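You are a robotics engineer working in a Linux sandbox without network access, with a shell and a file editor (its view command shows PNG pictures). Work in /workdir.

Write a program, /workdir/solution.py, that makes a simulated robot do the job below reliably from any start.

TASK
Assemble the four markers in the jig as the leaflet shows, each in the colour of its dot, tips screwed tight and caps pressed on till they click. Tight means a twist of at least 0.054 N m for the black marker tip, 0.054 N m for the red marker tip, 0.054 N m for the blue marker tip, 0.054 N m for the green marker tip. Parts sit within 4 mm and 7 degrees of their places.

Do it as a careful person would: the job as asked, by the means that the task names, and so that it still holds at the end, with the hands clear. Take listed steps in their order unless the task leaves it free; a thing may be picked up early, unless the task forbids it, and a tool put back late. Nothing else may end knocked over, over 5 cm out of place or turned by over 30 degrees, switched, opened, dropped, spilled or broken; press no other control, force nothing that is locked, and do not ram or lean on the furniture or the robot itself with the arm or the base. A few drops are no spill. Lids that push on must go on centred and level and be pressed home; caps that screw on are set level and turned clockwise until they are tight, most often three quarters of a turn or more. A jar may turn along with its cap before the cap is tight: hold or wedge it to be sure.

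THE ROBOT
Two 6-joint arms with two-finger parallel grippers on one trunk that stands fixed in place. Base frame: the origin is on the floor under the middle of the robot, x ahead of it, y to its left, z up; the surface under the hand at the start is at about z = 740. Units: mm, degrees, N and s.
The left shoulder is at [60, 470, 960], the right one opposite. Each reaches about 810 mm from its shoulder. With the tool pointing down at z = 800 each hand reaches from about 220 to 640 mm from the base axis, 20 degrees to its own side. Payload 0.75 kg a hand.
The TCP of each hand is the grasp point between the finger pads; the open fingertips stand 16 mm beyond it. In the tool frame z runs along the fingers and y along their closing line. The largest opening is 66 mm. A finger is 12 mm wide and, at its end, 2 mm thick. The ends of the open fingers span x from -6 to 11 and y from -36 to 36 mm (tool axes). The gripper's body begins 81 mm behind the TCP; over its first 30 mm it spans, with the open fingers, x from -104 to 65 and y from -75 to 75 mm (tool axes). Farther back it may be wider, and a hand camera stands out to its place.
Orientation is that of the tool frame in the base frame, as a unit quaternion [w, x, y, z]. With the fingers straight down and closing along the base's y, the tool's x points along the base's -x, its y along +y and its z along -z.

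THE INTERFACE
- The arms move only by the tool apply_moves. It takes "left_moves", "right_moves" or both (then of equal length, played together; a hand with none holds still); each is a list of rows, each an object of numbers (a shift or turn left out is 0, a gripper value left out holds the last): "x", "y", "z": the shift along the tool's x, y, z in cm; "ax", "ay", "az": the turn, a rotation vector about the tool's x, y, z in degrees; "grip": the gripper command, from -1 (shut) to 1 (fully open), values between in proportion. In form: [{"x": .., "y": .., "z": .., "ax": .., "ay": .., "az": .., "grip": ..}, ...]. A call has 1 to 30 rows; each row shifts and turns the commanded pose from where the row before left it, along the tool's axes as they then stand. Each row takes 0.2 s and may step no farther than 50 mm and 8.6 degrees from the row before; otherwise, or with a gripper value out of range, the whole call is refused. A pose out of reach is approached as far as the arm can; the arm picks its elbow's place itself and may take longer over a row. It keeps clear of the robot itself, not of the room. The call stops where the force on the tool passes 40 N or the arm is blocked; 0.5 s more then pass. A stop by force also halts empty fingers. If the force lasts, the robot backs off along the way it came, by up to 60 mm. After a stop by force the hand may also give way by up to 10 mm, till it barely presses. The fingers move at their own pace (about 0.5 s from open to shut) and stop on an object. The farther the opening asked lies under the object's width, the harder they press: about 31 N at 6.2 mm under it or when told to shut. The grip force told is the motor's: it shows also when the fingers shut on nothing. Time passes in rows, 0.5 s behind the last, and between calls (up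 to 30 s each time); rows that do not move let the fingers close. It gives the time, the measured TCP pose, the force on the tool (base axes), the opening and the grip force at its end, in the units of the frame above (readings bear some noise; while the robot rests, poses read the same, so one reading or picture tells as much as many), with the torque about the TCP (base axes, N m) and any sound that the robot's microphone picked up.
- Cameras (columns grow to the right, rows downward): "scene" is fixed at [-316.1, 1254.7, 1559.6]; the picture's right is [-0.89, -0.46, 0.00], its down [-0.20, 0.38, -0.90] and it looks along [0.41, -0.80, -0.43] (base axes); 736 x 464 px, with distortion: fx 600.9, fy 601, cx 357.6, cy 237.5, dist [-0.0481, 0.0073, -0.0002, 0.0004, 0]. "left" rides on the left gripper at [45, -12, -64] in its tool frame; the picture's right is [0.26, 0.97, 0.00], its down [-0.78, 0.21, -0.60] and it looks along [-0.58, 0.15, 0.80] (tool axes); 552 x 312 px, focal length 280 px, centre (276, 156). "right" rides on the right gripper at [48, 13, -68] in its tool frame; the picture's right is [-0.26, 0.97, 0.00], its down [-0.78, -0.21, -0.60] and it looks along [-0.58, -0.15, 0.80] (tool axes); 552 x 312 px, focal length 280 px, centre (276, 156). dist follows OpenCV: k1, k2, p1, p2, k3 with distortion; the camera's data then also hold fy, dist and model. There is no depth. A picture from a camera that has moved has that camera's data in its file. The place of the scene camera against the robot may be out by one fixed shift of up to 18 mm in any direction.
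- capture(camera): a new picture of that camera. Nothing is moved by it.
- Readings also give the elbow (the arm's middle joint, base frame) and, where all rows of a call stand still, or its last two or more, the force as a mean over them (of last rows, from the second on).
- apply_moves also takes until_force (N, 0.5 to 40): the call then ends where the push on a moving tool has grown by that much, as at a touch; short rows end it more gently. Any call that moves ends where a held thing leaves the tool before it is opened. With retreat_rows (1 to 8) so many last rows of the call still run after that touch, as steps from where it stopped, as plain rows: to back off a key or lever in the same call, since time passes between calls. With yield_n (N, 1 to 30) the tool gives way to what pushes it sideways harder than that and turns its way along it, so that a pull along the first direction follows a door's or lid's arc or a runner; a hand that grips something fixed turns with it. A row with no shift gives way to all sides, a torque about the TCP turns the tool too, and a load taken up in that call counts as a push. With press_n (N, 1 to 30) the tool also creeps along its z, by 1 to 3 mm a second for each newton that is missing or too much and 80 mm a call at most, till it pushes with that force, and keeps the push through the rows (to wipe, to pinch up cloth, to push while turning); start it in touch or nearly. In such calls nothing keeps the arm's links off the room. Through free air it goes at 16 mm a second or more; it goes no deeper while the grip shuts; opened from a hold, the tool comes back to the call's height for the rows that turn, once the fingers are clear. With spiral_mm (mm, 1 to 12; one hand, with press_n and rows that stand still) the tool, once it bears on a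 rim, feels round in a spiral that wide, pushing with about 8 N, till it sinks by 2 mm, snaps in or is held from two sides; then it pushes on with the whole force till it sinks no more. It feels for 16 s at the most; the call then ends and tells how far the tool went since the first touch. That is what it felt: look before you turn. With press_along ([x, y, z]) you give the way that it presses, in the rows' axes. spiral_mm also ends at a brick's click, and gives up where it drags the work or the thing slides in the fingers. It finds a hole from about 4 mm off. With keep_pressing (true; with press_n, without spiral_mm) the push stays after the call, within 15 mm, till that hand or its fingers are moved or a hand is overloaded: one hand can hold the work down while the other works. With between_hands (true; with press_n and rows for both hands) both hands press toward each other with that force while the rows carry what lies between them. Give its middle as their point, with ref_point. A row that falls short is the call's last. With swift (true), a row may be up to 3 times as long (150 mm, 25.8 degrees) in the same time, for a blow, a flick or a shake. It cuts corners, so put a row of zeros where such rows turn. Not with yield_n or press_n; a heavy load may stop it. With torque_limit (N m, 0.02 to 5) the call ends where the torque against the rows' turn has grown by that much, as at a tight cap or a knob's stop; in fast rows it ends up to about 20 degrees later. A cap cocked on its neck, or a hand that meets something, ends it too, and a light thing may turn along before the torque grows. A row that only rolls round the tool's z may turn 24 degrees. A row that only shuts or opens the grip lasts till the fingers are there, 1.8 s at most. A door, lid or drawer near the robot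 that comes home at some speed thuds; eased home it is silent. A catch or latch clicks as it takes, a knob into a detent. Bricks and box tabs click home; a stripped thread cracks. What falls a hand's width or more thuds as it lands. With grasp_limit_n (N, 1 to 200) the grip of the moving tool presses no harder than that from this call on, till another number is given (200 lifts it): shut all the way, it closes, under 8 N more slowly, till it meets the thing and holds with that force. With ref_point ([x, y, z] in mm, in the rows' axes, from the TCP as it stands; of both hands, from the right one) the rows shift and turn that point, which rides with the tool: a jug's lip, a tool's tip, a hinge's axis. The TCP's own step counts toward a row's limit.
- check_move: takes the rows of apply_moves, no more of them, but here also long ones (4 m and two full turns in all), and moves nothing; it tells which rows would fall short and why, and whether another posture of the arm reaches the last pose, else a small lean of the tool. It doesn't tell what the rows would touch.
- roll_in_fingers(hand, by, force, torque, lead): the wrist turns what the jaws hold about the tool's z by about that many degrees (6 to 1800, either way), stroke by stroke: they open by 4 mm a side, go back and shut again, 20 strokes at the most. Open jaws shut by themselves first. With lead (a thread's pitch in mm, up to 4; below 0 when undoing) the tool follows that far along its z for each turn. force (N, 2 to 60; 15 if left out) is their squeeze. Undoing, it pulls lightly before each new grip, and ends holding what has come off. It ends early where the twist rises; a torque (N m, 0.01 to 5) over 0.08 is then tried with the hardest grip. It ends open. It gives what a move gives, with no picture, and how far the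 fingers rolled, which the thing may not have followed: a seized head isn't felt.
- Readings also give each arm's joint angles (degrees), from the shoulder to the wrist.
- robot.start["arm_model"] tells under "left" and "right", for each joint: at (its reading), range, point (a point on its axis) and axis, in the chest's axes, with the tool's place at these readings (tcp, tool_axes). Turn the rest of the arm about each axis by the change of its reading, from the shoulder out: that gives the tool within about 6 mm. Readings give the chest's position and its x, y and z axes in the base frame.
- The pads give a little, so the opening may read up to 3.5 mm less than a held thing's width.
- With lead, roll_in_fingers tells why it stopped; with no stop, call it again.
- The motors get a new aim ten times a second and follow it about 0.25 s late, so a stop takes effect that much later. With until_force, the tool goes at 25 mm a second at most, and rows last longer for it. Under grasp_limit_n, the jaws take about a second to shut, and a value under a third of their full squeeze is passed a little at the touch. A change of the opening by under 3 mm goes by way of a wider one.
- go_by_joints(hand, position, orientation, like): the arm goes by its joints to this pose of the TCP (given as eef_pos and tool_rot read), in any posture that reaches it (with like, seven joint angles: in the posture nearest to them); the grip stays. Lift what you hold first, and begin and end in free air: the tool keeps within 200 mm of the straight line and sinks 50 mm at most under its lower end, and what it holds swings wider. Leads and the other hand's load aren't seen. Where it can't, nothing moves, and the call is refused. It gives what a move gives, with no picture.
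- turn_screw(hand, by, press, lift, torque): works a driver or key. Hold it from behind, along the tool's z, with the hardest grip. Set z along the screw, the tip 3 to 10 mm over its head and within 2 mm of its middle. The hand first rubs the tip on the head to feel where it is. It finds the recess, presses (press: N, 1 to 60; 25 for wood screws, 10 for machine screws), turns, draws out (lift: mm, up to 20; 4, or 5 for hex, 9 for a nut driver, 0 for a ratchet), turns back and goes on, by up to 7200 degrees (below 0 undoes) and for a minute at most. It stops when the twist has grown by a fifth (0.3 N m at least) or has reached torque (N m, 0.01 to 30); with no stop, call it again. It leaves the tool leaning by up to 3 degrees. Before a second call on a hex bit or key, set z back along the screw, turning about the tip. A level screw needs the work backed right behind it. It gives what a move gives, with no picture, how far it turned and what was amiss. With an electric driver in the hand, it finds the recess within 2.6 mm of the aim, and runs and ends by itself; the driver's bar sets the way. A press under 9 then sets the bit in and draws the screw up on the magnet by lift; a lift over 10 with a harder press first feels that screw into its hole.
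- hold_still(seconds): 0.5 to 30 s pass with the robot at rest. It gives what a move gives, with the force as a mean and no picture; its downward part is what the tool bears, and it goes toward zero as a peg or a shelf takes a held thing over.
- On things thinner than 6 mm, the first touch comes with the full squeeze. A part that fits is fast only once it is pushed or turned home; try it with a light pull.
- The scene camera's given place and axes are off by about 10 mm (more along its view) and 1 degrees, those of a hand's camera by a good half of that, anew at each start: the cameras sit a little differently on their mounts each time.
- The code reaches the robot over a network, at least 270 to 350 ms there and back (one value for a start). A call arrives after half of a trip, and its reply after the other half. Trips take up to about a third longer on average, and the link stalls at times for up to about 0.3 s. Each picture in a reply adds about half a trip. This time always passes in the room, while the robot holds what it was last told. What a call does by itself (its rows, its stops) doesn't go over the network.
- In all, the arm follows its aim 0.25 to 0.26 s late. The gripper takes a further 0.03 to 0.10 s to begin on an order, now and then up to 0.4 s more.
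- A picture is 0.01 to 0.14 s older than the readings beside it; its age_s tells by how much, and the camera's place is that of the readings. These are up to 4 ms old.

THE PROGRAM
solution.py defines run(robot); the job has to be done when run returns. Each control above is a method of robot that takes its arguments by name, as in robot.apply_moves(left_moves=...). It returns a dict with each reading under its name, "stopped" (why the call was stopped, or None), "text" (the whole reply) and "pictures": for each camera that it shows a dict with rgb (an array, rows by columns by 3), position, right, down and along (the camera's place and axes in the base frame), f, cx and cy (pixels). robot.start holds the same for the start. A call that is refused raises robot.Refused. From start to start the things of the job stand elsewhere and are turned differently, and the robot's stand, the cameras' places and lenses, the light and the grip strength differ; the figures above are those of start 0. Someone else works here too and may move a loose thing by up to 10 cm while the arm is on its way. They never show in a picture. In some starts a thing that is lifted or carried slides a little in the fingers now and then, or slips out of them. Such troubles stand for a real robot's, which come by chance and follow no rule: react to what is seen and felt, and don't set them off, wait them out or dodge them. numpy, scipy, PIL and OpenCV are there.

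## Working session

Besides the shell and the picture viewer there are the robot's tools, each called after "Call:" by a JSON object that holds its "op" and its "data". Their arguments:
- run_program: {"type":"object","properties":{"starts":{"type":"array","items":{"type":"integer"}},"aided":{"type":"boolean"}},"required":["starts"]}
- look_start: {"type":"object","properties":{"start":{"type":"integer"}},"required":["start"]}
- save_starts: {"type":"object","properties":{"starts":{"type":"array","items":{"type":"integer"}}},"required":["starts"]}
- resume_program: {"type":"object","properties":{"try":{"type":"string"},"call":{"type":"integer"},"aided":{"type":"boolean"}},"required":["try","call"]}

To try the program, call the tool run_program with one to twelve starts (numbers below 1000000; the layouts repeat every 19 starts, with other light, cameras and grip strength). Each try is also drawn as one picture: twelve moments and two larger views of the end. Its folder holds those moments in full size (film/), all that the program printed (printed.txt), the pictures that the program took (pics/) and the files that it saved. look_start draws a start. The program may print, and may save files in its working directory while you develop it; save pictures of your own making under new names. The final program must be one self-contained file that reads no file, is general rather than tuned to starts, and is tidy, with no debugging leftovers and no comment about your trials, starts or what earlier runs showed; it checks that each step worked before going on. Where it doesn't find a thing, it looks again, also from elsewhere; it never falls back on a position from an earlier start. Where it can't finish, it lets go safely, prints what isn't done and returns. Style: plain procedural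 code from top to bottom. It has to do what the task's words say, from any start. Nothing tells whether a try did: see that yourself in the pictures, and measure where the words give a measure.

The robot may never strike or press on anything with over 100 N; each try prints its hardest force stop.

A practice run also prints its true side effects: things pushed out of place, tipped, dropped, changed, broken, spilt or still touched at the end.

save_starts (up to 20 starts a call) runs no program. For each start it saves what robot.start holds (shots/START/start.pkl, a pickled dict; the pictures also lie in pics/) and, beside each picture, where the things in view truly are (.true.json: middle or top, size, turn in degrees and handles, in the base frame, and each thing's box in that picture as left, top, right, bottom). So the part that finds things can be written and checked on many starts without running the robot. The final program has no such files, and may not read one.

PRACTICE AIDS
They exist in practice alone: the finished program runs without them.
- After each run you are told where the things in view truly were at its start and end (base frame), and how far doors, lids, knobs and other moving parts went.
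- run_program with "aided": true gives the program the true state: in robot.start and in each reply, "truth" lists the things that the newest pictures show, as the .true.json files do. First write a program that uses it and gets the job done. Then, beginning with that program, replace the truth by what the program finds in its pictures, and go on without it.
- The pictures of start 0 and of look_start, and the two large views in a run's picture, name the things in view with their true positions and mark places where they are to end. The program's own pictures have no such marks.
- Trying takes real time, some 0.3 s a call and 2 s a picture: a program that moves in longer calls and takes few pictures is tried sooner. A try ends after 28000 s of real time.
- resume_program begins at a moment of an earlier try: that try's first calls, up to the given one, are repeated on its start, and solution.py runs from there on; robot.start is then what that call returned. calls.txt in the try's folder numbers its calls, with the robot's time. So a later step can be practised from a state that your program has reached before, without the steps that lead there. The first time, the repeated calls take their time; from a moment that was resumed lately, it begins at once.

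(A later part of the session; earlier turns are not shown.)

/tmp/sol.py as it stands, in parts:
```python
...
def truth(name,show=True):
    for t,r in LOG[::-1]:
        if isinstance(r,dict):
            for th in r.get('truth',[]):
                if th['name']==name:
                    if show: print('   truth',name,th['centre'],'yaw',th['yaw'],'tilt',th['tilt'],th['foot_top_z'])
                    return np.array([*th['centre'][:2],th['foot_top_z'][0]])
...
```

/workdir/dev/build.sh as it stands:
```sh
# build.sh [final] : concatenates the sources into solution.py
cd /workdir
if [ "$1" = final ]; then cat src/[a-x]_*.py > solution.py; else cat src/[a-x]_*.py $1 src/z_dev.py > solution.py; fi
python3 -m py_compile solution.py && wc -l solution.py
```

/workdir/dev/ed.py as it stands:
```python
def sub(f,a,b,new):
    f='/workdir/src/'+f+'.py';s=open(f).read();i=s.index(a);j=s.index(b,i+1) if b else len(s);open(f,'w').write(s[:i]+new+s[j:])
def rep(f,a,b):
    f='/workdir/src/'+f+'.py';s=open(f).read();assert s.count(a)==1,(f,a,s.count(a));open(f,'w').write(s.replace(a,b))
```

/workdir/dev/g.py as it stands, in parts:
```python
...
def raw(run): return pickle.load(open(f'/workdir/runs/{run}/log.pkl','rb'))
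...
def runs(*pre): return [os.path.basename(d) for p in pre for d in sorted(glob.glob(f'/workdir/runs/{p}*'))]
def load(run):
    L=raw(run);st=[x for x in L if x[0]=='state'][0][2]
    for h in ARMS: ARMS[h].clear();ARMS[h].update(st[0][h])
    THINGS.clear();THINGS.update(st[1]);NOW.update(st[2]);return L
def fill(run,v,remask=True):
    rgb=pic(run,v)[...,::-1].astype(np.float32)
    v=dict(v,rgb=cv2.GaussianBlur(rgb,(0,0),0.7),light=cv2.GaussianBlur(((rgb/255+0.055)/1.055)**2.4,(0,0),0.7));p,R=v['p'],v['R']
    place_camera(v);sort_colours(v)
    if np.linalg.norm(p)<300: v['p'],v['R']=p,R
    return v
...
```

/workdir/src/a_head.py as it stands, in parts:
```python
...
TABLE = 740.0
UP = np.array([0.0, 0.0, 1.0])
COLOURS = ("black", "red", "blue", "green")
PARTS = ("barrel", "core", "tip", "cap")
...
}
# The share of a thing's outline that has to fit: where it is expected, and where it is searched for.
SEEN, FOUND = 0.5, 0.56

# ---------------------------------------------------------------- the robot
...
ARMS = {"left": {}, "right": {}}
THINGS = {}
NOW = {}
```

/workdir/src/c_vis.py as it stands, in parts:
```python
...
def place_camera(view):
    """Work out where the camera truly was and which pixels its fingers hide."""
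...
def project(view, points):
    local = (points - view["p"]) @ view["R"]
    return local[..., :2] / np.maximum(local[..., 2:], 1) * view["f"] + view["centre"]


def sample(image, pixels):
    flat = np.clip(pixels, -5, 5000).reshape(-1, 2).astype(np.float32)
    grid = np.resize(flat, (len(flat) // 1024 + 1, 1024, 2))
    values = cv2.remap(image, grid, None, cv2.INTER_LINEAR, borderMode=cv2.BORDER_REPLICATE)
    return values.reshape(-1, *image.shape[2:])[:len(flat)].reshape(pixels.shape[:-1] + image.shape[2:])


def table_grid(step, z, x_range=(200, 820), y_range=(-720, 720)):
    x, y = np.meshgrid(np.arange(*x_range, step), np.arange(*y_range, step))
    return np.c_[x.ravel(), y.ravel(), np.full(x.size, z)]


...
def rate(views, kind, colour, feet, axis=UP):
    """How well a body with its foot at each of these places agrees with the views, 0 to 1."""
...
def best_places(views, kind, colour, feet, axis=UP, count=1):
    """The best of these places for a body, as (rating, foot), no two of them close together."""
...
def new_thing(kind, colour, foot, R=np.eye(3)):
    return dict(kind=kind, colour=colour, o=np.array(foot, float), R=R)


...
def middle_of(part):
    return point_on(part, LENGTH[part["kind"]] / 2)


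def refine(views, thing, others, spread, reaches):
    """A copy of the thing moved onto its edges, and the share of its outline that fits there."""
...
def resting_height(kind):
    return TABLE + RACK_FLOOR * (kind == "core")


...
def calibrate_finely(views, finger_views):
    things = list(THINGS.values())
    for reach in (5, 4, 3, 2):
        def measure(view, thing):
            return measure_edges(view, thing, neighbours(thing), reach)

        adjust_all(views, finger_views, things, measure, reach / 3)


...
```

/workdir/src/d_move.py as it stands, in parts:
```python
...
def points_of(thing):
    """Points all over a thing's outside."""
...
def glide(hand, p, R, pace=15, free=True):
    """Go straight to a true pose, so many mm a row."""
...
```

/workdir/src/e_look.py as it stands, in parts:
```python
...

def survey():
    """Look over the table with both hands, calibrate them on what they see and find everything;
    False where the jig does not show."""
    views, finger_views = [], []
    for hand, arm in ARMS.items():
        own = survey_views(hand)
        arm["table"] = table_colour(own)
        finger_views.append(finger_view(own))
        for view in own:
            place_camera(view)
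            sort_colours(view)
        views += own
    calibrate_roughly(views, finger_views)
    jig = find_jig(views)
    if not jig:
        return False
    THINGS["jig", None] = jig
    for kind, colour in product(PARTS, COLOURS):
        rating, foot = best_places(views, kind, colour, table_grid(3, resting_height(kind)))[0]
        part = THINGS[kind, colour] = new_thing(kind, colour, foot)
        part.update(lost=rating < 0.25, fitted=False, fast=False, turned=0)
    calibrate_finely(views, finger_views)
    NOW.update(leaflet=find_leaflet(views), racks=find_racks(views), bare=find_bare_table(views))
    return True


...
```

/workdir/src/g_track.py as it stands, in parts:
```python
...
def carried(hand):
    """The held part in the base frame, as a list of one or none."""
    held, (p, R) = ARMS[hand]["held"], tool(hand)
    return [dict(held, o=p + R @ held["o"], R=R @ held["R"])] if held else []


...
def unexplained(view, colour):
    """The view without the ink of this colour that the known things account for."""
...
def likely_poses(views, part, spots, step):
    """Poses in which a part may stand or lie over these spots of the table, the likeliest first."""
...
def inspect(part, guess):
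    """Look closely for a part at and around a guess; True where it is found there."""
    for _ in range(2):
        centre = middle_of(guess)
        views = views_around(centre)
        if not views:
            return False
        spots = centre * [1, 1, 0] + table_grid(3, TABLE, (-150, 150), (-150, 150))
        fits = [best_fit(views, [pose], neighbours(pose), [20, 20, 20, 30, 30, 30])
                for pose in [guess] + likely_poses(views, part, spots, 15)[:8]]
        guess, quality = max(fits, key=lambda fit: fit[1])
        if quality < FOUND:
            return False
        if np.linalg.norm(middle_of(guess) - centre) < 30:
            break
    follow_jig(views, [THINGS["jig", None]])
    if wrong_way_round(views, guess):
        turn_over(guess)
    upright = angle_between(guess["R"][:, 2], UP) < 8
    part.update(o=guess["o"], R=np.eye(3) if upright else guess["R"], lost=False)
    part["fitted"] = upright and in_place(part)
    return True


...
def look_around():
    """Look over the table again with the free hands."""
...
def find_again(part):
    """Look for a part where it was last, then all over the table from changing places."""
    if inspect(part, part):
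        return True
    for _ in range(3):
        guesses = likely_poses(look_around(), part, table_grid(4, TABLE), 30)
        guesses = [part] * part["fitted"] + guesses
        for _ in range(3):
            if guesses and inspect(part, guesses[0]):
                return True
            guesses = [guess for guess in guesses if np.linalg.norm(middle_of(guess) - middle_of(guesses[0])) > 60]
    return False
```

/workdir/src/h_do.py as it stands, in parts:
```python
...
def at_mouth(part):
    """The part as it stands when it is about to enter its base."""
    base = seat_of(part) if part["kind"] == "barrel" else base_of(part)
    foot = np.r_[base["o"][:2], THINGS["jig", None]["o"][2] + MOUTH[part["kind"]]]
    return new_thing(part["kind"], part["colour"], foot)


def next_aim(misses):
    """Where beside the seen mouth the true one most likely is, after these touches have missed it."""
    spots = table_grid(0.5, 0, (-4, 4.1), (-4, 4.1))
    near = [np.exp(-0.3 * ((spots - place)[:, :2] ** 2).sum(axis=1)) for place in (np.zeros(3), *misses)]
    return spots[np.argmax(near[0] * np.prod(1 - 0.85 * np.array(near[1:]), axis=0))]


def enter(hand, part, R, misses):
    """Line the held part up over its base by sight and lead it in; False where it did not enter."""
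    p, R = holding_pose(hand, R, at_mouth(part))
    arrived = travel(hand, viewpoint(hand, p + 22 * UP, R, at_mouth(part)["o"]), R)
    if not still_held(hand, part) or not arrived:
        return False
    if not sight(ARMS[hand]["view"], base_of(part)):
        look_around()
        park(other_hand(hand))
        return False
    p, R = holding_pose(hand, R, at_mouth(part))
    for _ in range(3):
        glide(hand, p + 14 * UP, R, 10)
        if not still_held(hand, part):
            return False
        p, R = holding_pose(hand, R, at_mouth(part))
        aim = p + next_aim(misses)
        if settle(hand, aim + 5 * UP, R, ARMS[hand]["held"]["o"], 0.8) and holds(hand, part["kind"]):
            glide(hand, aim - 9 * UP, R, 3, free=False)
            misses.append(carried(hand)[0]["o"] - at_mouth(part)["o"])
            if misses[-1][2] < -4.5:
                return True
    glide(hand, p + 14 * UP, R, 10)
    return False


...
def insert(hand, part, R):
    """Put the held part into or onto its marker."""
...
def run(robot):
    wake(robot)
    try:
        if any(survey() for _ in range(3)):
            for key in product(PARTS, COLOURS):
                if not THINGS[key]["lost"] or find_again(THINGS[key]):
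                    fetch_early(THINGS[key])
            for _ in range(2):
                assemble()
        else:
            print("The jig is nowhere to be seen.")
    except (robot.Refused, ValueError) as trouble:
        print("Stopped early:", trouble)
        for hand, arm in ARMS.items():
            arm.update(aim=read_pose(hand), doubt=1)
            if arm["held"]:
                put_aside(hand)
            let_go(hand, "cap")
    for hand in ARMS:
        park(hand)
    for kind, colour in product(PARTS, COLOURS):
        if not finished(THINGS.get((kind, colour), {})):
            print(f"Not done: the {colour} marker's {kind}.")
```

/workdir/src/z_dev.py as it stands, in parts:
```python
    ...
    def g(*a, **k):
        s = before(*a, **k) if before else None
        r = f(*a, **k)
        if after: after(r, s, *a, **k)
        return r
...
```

```bash
cd /workdir && python3 - <<'E'
exec(open('dev/ed.py').read())
rep('e_look','''def survey():''','''def find_standing(views, kind, colour):
    """A part at that one of its likeliest places on the table where its outline fits best."""
    found = []
    for rating, foot in best_places(views, kind, colour, table_grid(3, resting_height(kind)), count=6):
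        part, quality = new_thing(kind, colour, foot), 0
        showing = [view for view in views if sample(view["free"], project(view, middle_of(part))) > 0.9]
        if showing and rating > 0.03:
            part, quality = refine(showing, part, [], [10, 10, 0, 0, 0, 0], (4, 2, 1))
        found.append((quality + rating / 4, dict(part, lost=quality < FOUND, fitted=False, fast=False, turned=0)))
    return max(found, key=lambda entry: entry[0])[1]


def survey():''')
sub('e_look','''    for kind, colour in product(PARTS, COLOURS):
        rating''','''    NOW.update(leaflet''','''    for _ in range(2):
        THINGS.update({key: find_standing(views, *key) for key in product(PARTS, COLOURS)})
        calibrate_finely(views, finger_views)
''')
rep('c_vis','''    things = list(THINGS.values())
    for reach''','''    things = [thing for thing in THINGS.values() if not thing.get("lost")]
    for reach''')
rep('g_track','''        guesses = likely_poses(look_around(), part, table_grid(4, TABLE), 30)
        guesses = [part] * part["fitted"] + guesses
''','''        guesses = likely_poses(look_around(), part, table_grid(4, TABLE), 30)
        if part["fitted"]:
            guesses.insert(0, part)
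''')
rep('h_do','except (robot.Refused, ValueError) as trouble','except Exception as trouble')
E
cat > dev/w4.py <<'E'
# replays the survey of logged runs with the present code
exec(open('/workdir/dev/g.py').read())
TRUTH=pickle.load(open('/workdir/dev/truth.pkl','rb'))
for run in runs(*sys.argv[1:]):
    L=load(run);V=[x[2] for x in L if x[0]=='view' and x[1]<40][:16]
    if len(V)<16: continue
    old={h:a['calibration'].copy() for h,a in ARMS.items()}
    for a in ARMS.values(): a['calibration']=np.zeros(15)
    THINGS.clear()
    def survey_views(h):
        W=[fill(run,v) for v in V if v['hand']==h]
        for v in W: place_camera(v)
        return W
    t=time.time();ok=survey();T=TRUTH[int(run.split('start')[1])%19];E=[]
    for (kind,colour),p in THINGS.items():
        tt=[v for n,v in T.items() if n.startswith(colour or 'marker') and n.endswith(kind)]
        if tt: E.append(p['o'][:2]-tt[0]['centre'][:2])
    E=np.array(E);print(run,ok,'%.0fs'%(time.time()-t),'err %.1f'%np.hypot(*(E-np.median(E,0)).T).max(),'dcal %.1f'%max(abs(old[h]-ARMS[h]['calibration']).max() for h in ARMS),[k for k,p in THINGS.items() if p.get('lost')],flush=True);raw.cache_clear()
E
cat > dev/w2.py <<'E'
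exec(open('/workdir/dev/g.py').read())
for run in runs(*sys.argv[1:]):
    ls=[l for l in open(f'/workdir/runs/{run}/out.txt').read().splitlines() if ' inspect ' in l]
    if not ls: continue
    L=load(run);o=[]
    for l in ls:
        n=int(l.split()[0]);F=[x for x in L if x[0]=='fit' and x[1]==n and x[3]['kind']!='jig']
        if not F: continue
        x=max(F,key=lambda x:x[7][1]);t=x[7][0]
        if x[7][1]<.45: continue
        THINGS.update([y for y in L if y[0]=='view' and y[1]<=n][-1][3])
        V=[unexplained(fill(run,v),t['colour']) for v in x[2]]
        o.append(f"{n}:{t['colour']}-{t['kind']} q{x[7][1]:.2f} r{rate(V,t['kind'],t['colour'],t['o'][None],t['R'][:,2])[0]:.2f} z{points_of(t)[:,2].min():.0f};")
    print(run,*o);raw.cache_clear()
E
export OMP_NUM_THREADS=1; (python3 dev/w4.py 021 024 > /tmp/a.txt & python3 dev/w4.py 025 026 > /tmp/b.txt; wait); cat /tmp/a.txt /tmp/b.txt | cut -c5- | paste - - ; python3 dev/w2.py 021 024 025 026
```

```text
start10 True 24s err 1.7 dcal 0.6 []	start23 True 21s err 1.1 dcal 0.1 []
start28 True 21s err 2.4 dcal 0.2 []	start3 True 21s err 1.2 dcal 0.6 []
start30 True 24s err 3.9 dcal 0.2 []	start31 True 21s err 4.1 dcal 0.6 []
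start38 True 23s err 1.4 dcal 0.1 []	start39 True 21s err 6.9 dcal 0.4 []
start40 True 22s err 1.2 dcal 0.1 []	start42 True 22s err 1.9 dcal 0.1 []
start43 True 23s err 0.9 dcal 0.1 []	start44 True 22s err 2.4 dcal 0.2 []
start45 True 22s err 3.6 dcal 0.2 []	start46 True 21s err 5.7 dcal 0.1 []
start47 True 21s err 3.0 dcal 0.1 []	start51 True 22s err 1.5 dcal 0.1 []
start52 True 22s err 2.9 dcal 0.2 []	start55 True 22s err 1.4 dcal 0.2 []
start57 True 22s err 0.9 dcal 0.0 []	start58 True 21s err 7.1 dcal 0.0 []
start59 True 21s err 1.7 dcal 0.0 []	start60 True 20s err 1.1 dcal 0.0 []
start62 True 21s err 0.9 dcal 0.0 []	start63 True 22s err 3.2 dcal 0.0 []
start76 True 22s err 1.5 dcal 0.2 []	start77 True 23s err 6.0 dcal 0.0 []
start78 True 23s err 1.5 dcal 0.0 []	start79 True 23s err 0.9 dcal 0.0 []
start80 True 22s err 1.8 dcal 0.0 []	start81 True 23s err 0.7 dcal 0.0 []
start82 True 21s err 2.1 dcal 0.0 []	start83 True 22s err 3.9 dcal 0.0 []
start84 True 21s err 5.7 dcal 0.1 []	start85 True 22s err 3.2 dcal 0.0 []
start86 True 25s err 1.6 dcal 0.1 []	start87 True 24s err 4.8 dcal 0.0 []
021_start23 561:black-cap q0.92 r0.59 z739;
021_start28 612:red-tip q0.80 r0.09 z836; 723:red-tip q0.50 r0.47 z756; 806:black-tip q0.80 r0.11 z836; 923:black-tip q0.82 r0.40 z740;
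021_start30 795:blue-cap q0.86 r0.77 z742;
024_start44 824:blue-cap q0.96 r0.61 z740;
024_start45 137:blue-core q0.78 r0.80 z741;
024_start46 613:black-cap q0.97 r0.63 z740;
024_start47 683:red-cap q0.97 r0.91 z740;
025_start57 579:black-cap q0.97 r0.51 z740; 692:black-cap q0.95 r0.76 z740; 733:red-cap q0.96 r0.44 z741; 794:green-cap q0.95 r0.78 z756; 806:green-cap q0.96 r0.79 z756; 818:green-cap q0.97 r0.79 z756; 830:green-cap q0.94 r0.77 z756; 842:green-cap q0.96 r0.81 z756; 854:green-cap q0.96 r0.77 z756;
025_start58 169:blue-barrel q0.86 r0.62 z740; 211:green-barrel q0.82 r0.47 z739; 258:red-barrel q0.81 r0.59 z741; 357:green-core q0.89 r0.41 z740; 701:blue-cap q0.96 r0.47 z758;
025_start59 134:black-barrel q0.92 r0.78 z740; 209:blue-core q0.93 r0.78 z757; 295:green-tip q0.95 r0.72 z753; 693:blue-tip q0.45 r0.64 z757; 1002:blue-tip q0.48 r0.14 z753; 1167:green-cap q0.97 r0.40 z740; 1212:red-cap q0.95 r0.41 z741; 1296:black-cap q0.61 r0.14 z742;
025_start60 196:red-core q0.69 r0.54 z758; 303:blue-tip q0.89 r0.45 z734; 424:red-tip q0.90 r0.45 z734; 598:black-tip q0.94 r0.67 z740; 759:black-cap q1.00 r0.79 z741;
025_start62 90:red-barrel q0.80 r0.86 z740; 188:blue-core q0.65 r0.92 z757; 293:black-core q0.62 r0.74 z746;
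025_start63 129:green-barrel q0.79 r0.71 z741; 253:green-core q0.86 r0.46 z740; 457:black-tip q0.85 r0.25 z750; 483:green-tip q0.90 r0.73 z734;
026_start76 87:green-barrel q0.74 r0.64 z742;
026_start83 607:blue-cap q1.00 r0.70 z741;
026_start84 558:red-cap q0.97 r0.82 z740;
026_start86 112:black-barrel q0.59 r0.01 z728; 126:black-barrel q0.49 r0.03 z725;
026_start87 787:red-cap q0.99 r0.91 z739;
```

```bash
cd /workdir && python3 - <<'E'
exec(open('dev/ed.py').read())
rep('a_head','''# The share of a thing's outline that has to fit: where it is expected, and where it is searched for.
SEEN, FOUND = 0.5, 0.56
''','''SEEN = 0.5  # the share of its outline that has to fit where a thing is expected
FOUND = 0.72  # the evidence that is asked of a part that was searched for
''')
sub('e_look','def find_standing','def survey():','''def evidence(views, part, quality):
    """How much speaks for a part's pose: the share of its outline that fits, and its colours."""
    return quality + rate(views, part["kind"], part["colour"], part["o"][None], part["R"][:, 2])[0] / 4


def find_standing(views, kind, colour):
    """A part at that one of its likeliest places on the table that has the most evidence."""
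    best, part = 0, new_thing(kind, colour, THINGS["jig", None]["o"])
    for rating, foot in best_places(views, kind, colour, table_grid(3, resting_height(kind)), count=6):
        guess = new_thing(kind, colour, foot)
        showing = [view for view in views if sample(view["free"], project(view, middle_of(guess))) > 0.9]
        if showing and rating > 0.03:
            guess, quality = refine(showing, guess, [], [10, 10, 0, 0, 0, 0], (4, 2, 1))
            best, part = max((best, part), (evidence(views, guess, quality), guess), key=lambda entry: entry[0])
    return dict(part, lost=best < FOUND, fitted=False, fast=False, turned=0)


''')
rep('g_track','''        guess, quality = max(fits, key=lambda fit: fit[1])
        if quality < FOUND:
''','''        guess, quality = max(fits, key=lambda fit: evidence(views, *fit))
        if evidence(views, guess, quality) < FOUND:
''')
E
export OMP_NUM_THREADS=1; (python3 dev/w4.py 024_start39 024_start47 025_start58 > /tmp/a.txt & python3 dev/w4.py 026_start76 026_start86 025_start57 > /tmp/b.txt; wait); cat /tmp/a.txt /tmp/b.txt | cut -c5- | paste - - ; awk '$1>=60 && $1<=92' runs/026_start79/out.txt | cut -c1-150;  awk '$1>=125 && $1<=156' runs/026_start82/out.txt | cut -c1-150
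```

```text
start39 True 23s err 6.9 dcal 0.4 []	start47 True 22s err 3.0 dcal 0.1 []
start58 True 22s err 7.1 dcal 0.0 []	start76 True 23s err 1.5 dcal 0.2 []
start86 True 24s err 1.6 dcal 0.1 []	start57 True 22s err 0.9 dcal 0.0 []
  61  138.2  pick left blue-barrel <h-45 t20> -> True
  61  138.2  insert left blue-barrel <h-45 t20>
  63  142.5   held blue-barrel True q0.83 [22.7 0.2 70.7] d [0.3 0.2 -0.4] dpitch 0.1 mid [387.7 -36.9 845.1] T [391, -37] z806 y29 t0
  63  142.5   sight None-jig True q0.92 [447.4 9.9 739.7] d [0.4 0.2 -0.3] T [450, 10] z740 y-90 t0 
  65  145.9   held blue-barrel True q0.90 [22.5 0.2 70.7] d [-0.2 -0.0 0.0] dpitch 0.1 mid [447.7 -28.4 833.0] T [451, -28] z793 y29 t0
  66  148.1   settle True 1 [-0.8 0.0 0.3]
  67  150.6   touch [1.5 -1.4 8.2] F [-9.4 11.5 -1.9]
  69  152.7   held blue-barrel True q0.89 [24.0 0.2 70.2] d [1.5 -0.1 -0.5] dpitch -1.5 mid [447.9 -27.9 834.5] T [451, -27] z795 y29 t2
  72  158.2   settle True 3 [0.3 0.8 -0.6]
  73  160.8   touch [2.0 -2.0 7.2] F [4.7 -5.6 5.0]
  75  162.7   held blue-barrel True q0.95 [27.1 -0.1 70.9] d [3.1 -0.2 0.7] dpitch -2.3 mid [446.5 -26.6 835.4] T [450, -27] z795 y30 t3
  77  166.7   settle True 2 [-0.1 -0.2 -0.2]
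  78  169.2   touch [1.5 -2.5 7.5] F [6.7 -8.2 6.5]
  79  171.1  enter left blue-barrel <h-45 t20> ([2.1 -2.0 -0.8] [2.8 -2.9 -1.7] [2.2 -3.4 -1.4]) -> False
  81  174.4   held blue-barrel True q0.92 [29.8 0.3 69.6] d [2.7 0.4 -1.3] dpitch -2.6 mid [387.0 -36.7 843.9] T [390, -37] z804 y30 t3
  81  174.4   sight None-jig True q0.91 [447.7 9.8 739.6] d [0.3 -0.1 -0.1] T [450, 10] z740 y-90 t0 
  83  178.0   held blue-barrel True q0.93 [29.7 0.1 69.6] d [-0.1 -0.2 0.0] dpitch 0.1 mid [446.3 -27.9 834.0] T [450, -28] z794 y30 t1
  85  181.9   settle True 2 [0.5 -0.6 0.8]
  86  184.5   touch [1.3 -2.0 7.8] F [-2.2 3.1 -0.4]
  88  186.4   held blue-barrel True q0.95 [32.4 0.1 68.1] d [2.7 0.1 -1.5] dpitch -2.7 mid [446.3 -27.5 834.0] T [449, -27] z794 y30 t3
  89  188.6   settle True 1 [0.6 -0.4 -0.4]
  90  191.1   touch [-0.0 -0.5 -0.0] F [-1.0 1.1 -1.7]
  90  191.1  enter left blue-barrel <h-45 t20> ([2.1 -2.0 -0.8] [2.8 -2.9 -1.7] [2.2 -3.4 -1.4] [2.1 -2.9 -1.1] [0.2 -0.5 -9.0]) -> True
  91  193.4   touch [-0.7 1.0 0.3] F [-5.3 5.6 -2.6]
 128  269.1   settle True 4 [0.4 0.8 -0.0]
 129  271.6   touch [2.1 1.8 7.6] F [-0.9 -0.8 4.6]
 131  273.4   held green-barrel True q0.94 [31.2 0.3 66.9] d [2.3 0.1 -1.2] dpitch -2.2 mid [452.9 -151.7 833.1] T [448, -155] z793 y74 t3
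 135  280.7   settle True 4 [-0.1 -0.7 -0.5]
 136  283.2   touch [1.6 1.5 7.3] F [-4.2 -3.1 3.6]
 138  285.0   held green-barrel True q0.88 [33.0 0.2 65.9] d [1.9 -0.0 -1.0] dpitch -1.9 mid [452.2 -151.5 832.5] T [448, -154] z793 y74 t2
 141  290.8   settle True 3 [0.3 -0.4 0.0]
 142  293.3   touch [2.1 1.7 7.7] F [-2.1 -1.3 5.2]
 143  295.1  enter right green-barrel <h45 t25> ([2.9 2.4 -1.4] [2.3 2.3 -1.7] [2.9 2.8 -1.2]) -> False
 145  298.4   held green-barrel True q0.92 [35.8 0.0 64.2] d [2.7 -0.2 -1.7] dpitch -2.7 mid [385.1 -151.3 844.5] T [380, -154] z804 y73 t3
 145  298.4   sight None-jig True q0.96 [454.1 -36.9 739.9] d [-0.1 0.1 0.2] T [450, -40] z740 y-90 t0 
 147  302.0   held green-barrel True q0.97 [35.6 0.3 64.3] d [-0.1 0.3 0.1] dpitch 0.1 mid [452.5 -149.7 833.7] T [448, -153] z794 y74 t0
 149  305.9   settle True 2 [0.5 -0.1 0.5]
 150  308.4   touch [3.0 2.8 8.1] F [-1.2 -1.6 4.4]
 152  310.4   held green-barrel True q0.97 [38.7 0.6 62.2] d [3.0 0.3 -2.1] dpitch -3.3 mid [454.2 -148.9 834.1] T [449, -152] z794 y73 t3
 155  316.1   settle True 3 [0.8 0.3 0.3]
 156  318.6   touch [0.2 0.6 0.4] F [-1.3 0.5 -0.9]
 156  318.6  enter right green-barrel <h45 t25> ([2.9 2.4 -1.4] [2.3 2.3 -1.7] [2.9 2.8 -1.2] [4.1 3.9 -0.8] [0.1 0.8 -8.6]) -> True
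```

```bash
cd /workdir && cat > dev/w5.py <<'E'
# where (outward, across) the believed foot was when it met the mouth: hits and misses
import sys,glob,re,numpy as np
np.set_printoptions(suppress=True,precision=1,linewidth=200)
vec=lambda s:np.array(s.split(),float)
D={}
for f in sorted(sum([glob.glob(f'/workdir/runs/{p}*/out.txt') for p in sys.argv[1:]],[])):
    L=open(f).read().splitlines();cur=None
    for i,l in enumerate(L):
        m=re.search(r' insert (\w+) \w+-(\w+) <h(\S+) t(\d+)',l)
        if m: cur=(m[2],float(m[3]),int(m[4]),m[1]);first=1
        if ' enter ' in l and 'True' in l or 'ADVANCE' in l: cur=None
        m=re.search(r'touch \[(.*?)\]',l)
        if m and cur:
            t=vec(m[1]);a=np.radians(cur[1]);A=np.array([[np.cos(a),np.sin(a)],[-np.sin(a),np.cos(a)]]);s=A@vec(re.search(r'\[(.*?)\]',L[i-1])[1])[:2];e=A@t[:2];hit=t[2]<4.5
            if not hit:
                m=re.search(r' d \[(.*?)\]',L[i+1]+L[i+2]);d=vec(m[1]) if m else np.zeros(3);b=np.radians(cur[2]);e[0]+=-d[0]*np.cos(b)+d[2]*np.sin(b)
            D.setdefault(cur[0],[]).append((hit,first,*s,*e,cur[2],int(f.split('start')[1].split('/')[0]),int(l.split()[0])));first=0
for k,v in D.items():
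    v=np.array(v);h=v[v[:,0]>0];print(k,len(h),'first-time misses',int((v[:,1]*(1-v[:,0])).sum()),'hits: settle',h[:,2:4].mean(0),h[:,2:4].std(0),'end',h[:,4:6].mean(0),h[:,4:6].std(0),'out range',np.percentile(h[:,4],[0,5,95,100]))
    if k!='cap': print(v[v[:,0]==0][:,1:])
E
python3 dev/w5.py 025 026
```

```text
barrel 71 first-time misses 11 hits: settle [-0. -0.] [0.5 0.4] end [ 0.3 -0. ] [0.5 0.4] out range [-1.1 -0.5  1.1  1.6]
[[  1.    0.4   0.5   0.4   0.4  20.   57.   79. ]
 [  1.    0.3   0.9  -0.7   0.2  10.   59.   53. ]
 [  0.    0.9  -0.3  -0.6  -0.9  10.   59.   58. ]
 [  1.    0.2  -0.9   1.    0.8  30.   62.   55. ]
 [  1.   -0.9  -0.4  -0.1  -0.2  10.   78.   71. ]
 [  0.   -0.5   0.1  -0.2  -0.3  10.   78.   77. ]
 [  1.    0.5  -0.7  -0.4  -0.4  10.   78.  122. ]
 [  1.   -0.6  -0.6   0.5   0.1  20.   79.   67. ]
 [  0.   -0.4   0.8   0.2  -0.   20.   79.   73. ]
 [  0.    0.1  -0.2  -0.2  -0.7  20.   79.   78. ]
 [  0.    0.8  -0.1  -0.7  -0.5  20.   79.   86. ]
 [  1.    0.8   0.3   0.2  -0.2  25.   82.  129. ]
 [  0.   -0.6  -0.4   0.   -0.1  25.   82.  136. ]
 [  0.   -0.1  -0.5  -0.5  -0.3  25.   82.  142. ]
 [  0.    0.3  -0.4   0.5  -0.1  25.   82.  150. ]
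 [  1.   -0.3  -0.4   0.1   0.3  25.   83.   71. ]
 [  1.   -0.6  -0.5   0.   -0.2   0.   84.  124. ]
 [  1.    0.4   0.5   1.3   0.4  45.   86.   55. ]
 [  0.    0.6  -0.3   0.5   0.3  45.   86.   59. ]
 [  1.    0.8  -1.    0.6  -0.3  30.   87.   55. ]
 [  0.   -0.6  -0.2   1.9   0.4  30.   87.   61. ]]
core 67 first-time misses 0 hits: settle [ 0.1 -0.1] [0.5 0.4] end [ 0.1 -0. ] [0.7 0.5] out range [-2.4 -1.   1.3  1.6]
[]
tip 65 first-time misses 0 hits: settle [-0.1 -0. ] [0.3 0.4] end [0.6 0. ] [0.7 0.3] out range [-1.1 -0.3  1.8  2.2]
[]
cap 64 first-time misses 1 hits: settle [0.  0.1] [0.5 0.4] end [0.1 0. ] [0.9 0.5] out range [-3.5 -1.1  1.5  1.8]
```

```bash
cd /workdir && python3 - <<'E'
exec(open('dev/ed.py').read())
rep('h_do','''    spots = table_grid(0.5, 0, (-4, 4.1), (-4, 4.1))
    near = [np.exp(-0.3 *''','''    spots = table_grid(0.25, 0, (-4, 4.1), (-4, 4.1))
    near = [np.exp(-0.5 *''')
rep('h_do','''            glide(hand, aim - 9 * UP, R, 3, free=False)
            misses.append(carried(hand)[0]["o"] - at_mouth(part)["o"])
            if misses[-1][2] < -4.5:
                return True
''','''            offset = carried(hand)[0]["o"] - at_mouth(part)["o"]
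            glide(hand, aim - 9 * UP, R, 3, free=False)
            if carried(hand)[0]["o"][2] < at_mouth(part)["o"][2] - 4.5:
                return True
            misses.append(offset)
''')
E
python3 - <<'E'
exec(open('/workdir/dev/h.py').read())
m=[]
for i in range(12): m.append(next_aim(m))
print(np.array(m)[:,:2].T)
E
sh dev/build.sh; grep -h "stroke" runs/026_start87/out.txt | grep -v "wedge 0 " | cut -c1-130 | head -30; grep -c stroke runs/026_start87/out.txt
```

```text
[[ 0.   -0.25  0.5  -1.25  1.25 -1.5  -0.5   1.75  0.5  -1.   -1.75  0.75]
 [ 0.   -1.    1.    0.5  -0.5  -0.75  1.75  0.75 -1.75 -1.75  1.25  2.  ]]
1604 solution.py
 314  661.7  plan_strokes red-tip -> (left 40 (-3.32 -88.3))
 413  865.3   stroke True wedge 2.4 felt 0.177 twist 0.00107 F [-6.9 9.0 -0.3] off [2.2 2.5 2.6] w 20 28.3
 419  875.4   stroke True wedge 2.4 felt 0.203 twist -0.0389 F [6.4 -3.8 1.1] off [1.9 3.1 -1.9] w 20 27.4
 425  885.3   stroke True wedge 2.4 felt 0.0481 twist 0.0241 F [-5.9 7.6 0.4] off [2.5 3.8 -0.7] w 20 28
 463  970.2  plan_strokes black-tip -> (left 30 (17.4 -92.6))
 541 1133.0   stroke True wedge 2.4 felt 0.0972 twist -0.0289 F [-6.2 6.1 0.2] off [2.1 2.4 0.4] w 20 28.2
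 547 1143.2   stroke True wedge 2.4 felt 0.164 twist -0.0537 F [6.0 -3.2 -0.6] off [3.3 3.3 0.2] w 20.5 28.1
 553 1153.2   stroke True wedge 2.4 felt 0.185 twist 0.0863 F [9.7 -4.8 2.2] off [1.2 3.0 0.5] w 20 27.6
 578 1202.7  plan_strokes blue-tip -> (right 25 (95.2 -14.8))
 648 1352.5   stroke True wedge 2.4 felt 0.0193 twist -0.0148 F [-0.2 1.6 0.7] off [-3.8 3.0 -0.2] w 20 27.4
 654 1362.8   stroke True wedge 2.4 felt 0.076 twist 0.0221 F [-8.4 -7.1 -1.6] off [-2.3 3.3 -0.3] w 20.2 28.4
 660 1373.2   stroke True wedge 2.4 felt 0.0687 twist -0.0158 F [4.6 7.0 0.5] off [-4.0 2.1 -2.1] w 20.2 27.9
 669 1388.7   stroke True wedge 2.4 felt 0.028 twist 0.00957 F [-5.7 -4.8 -1.3] off [-3.1 3.1 -0.4] w 20 28
 675 1399.0   stroke True wedge 2.4 felt 0.042 twist 0.0135 F [-5.8 -3.6 -0.8] off [-4.0 3.8 0.7] w 20 28.3
 681 1409.2   stroke True wedge 2.4 felt 0.0672 twist 0.0278 F [-7.7 -6.2 -2.5] off [-2.9 2.7 -0.2] w 20.2 28
 689 1423.0   stroke True wedge 2.4 felt 0.066 twist 0.0325 F [-8.7 -7.9 -1.6] off [-2.6 2.8 0.9] w 20.2 28.1
 695 1433.2   stroke True wedge 2.4 felt 0.019 twist -0.0482 F [4.5 7.1 0.9] off [-1.9 3.3 1.1] w 20 27.2
 717 1474.5  plan_strokes green-tip -> (right 0 (190 -120))
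 751 1548.7   stroke True wedge 2.4 felt 0.13 twist 0.0602 F [-11.1 -6.7 -0.5] off [-1.3 3.6 0.1] w 20.2 28.5
 758 1560.3   stroke True wedge 2.4 felt 0.13 twist 0.000323 F [1.8 2.7 -0.1] off [-2.2 3.7 1.0] w 20 28.1
 764 1569.8   stroke True wedge 2.4 felt 0.041 twist 0.0507 F [-11.6 -7.7 -3.4] off [-0.6 2.6 1.7] w 20 27.8
53
```

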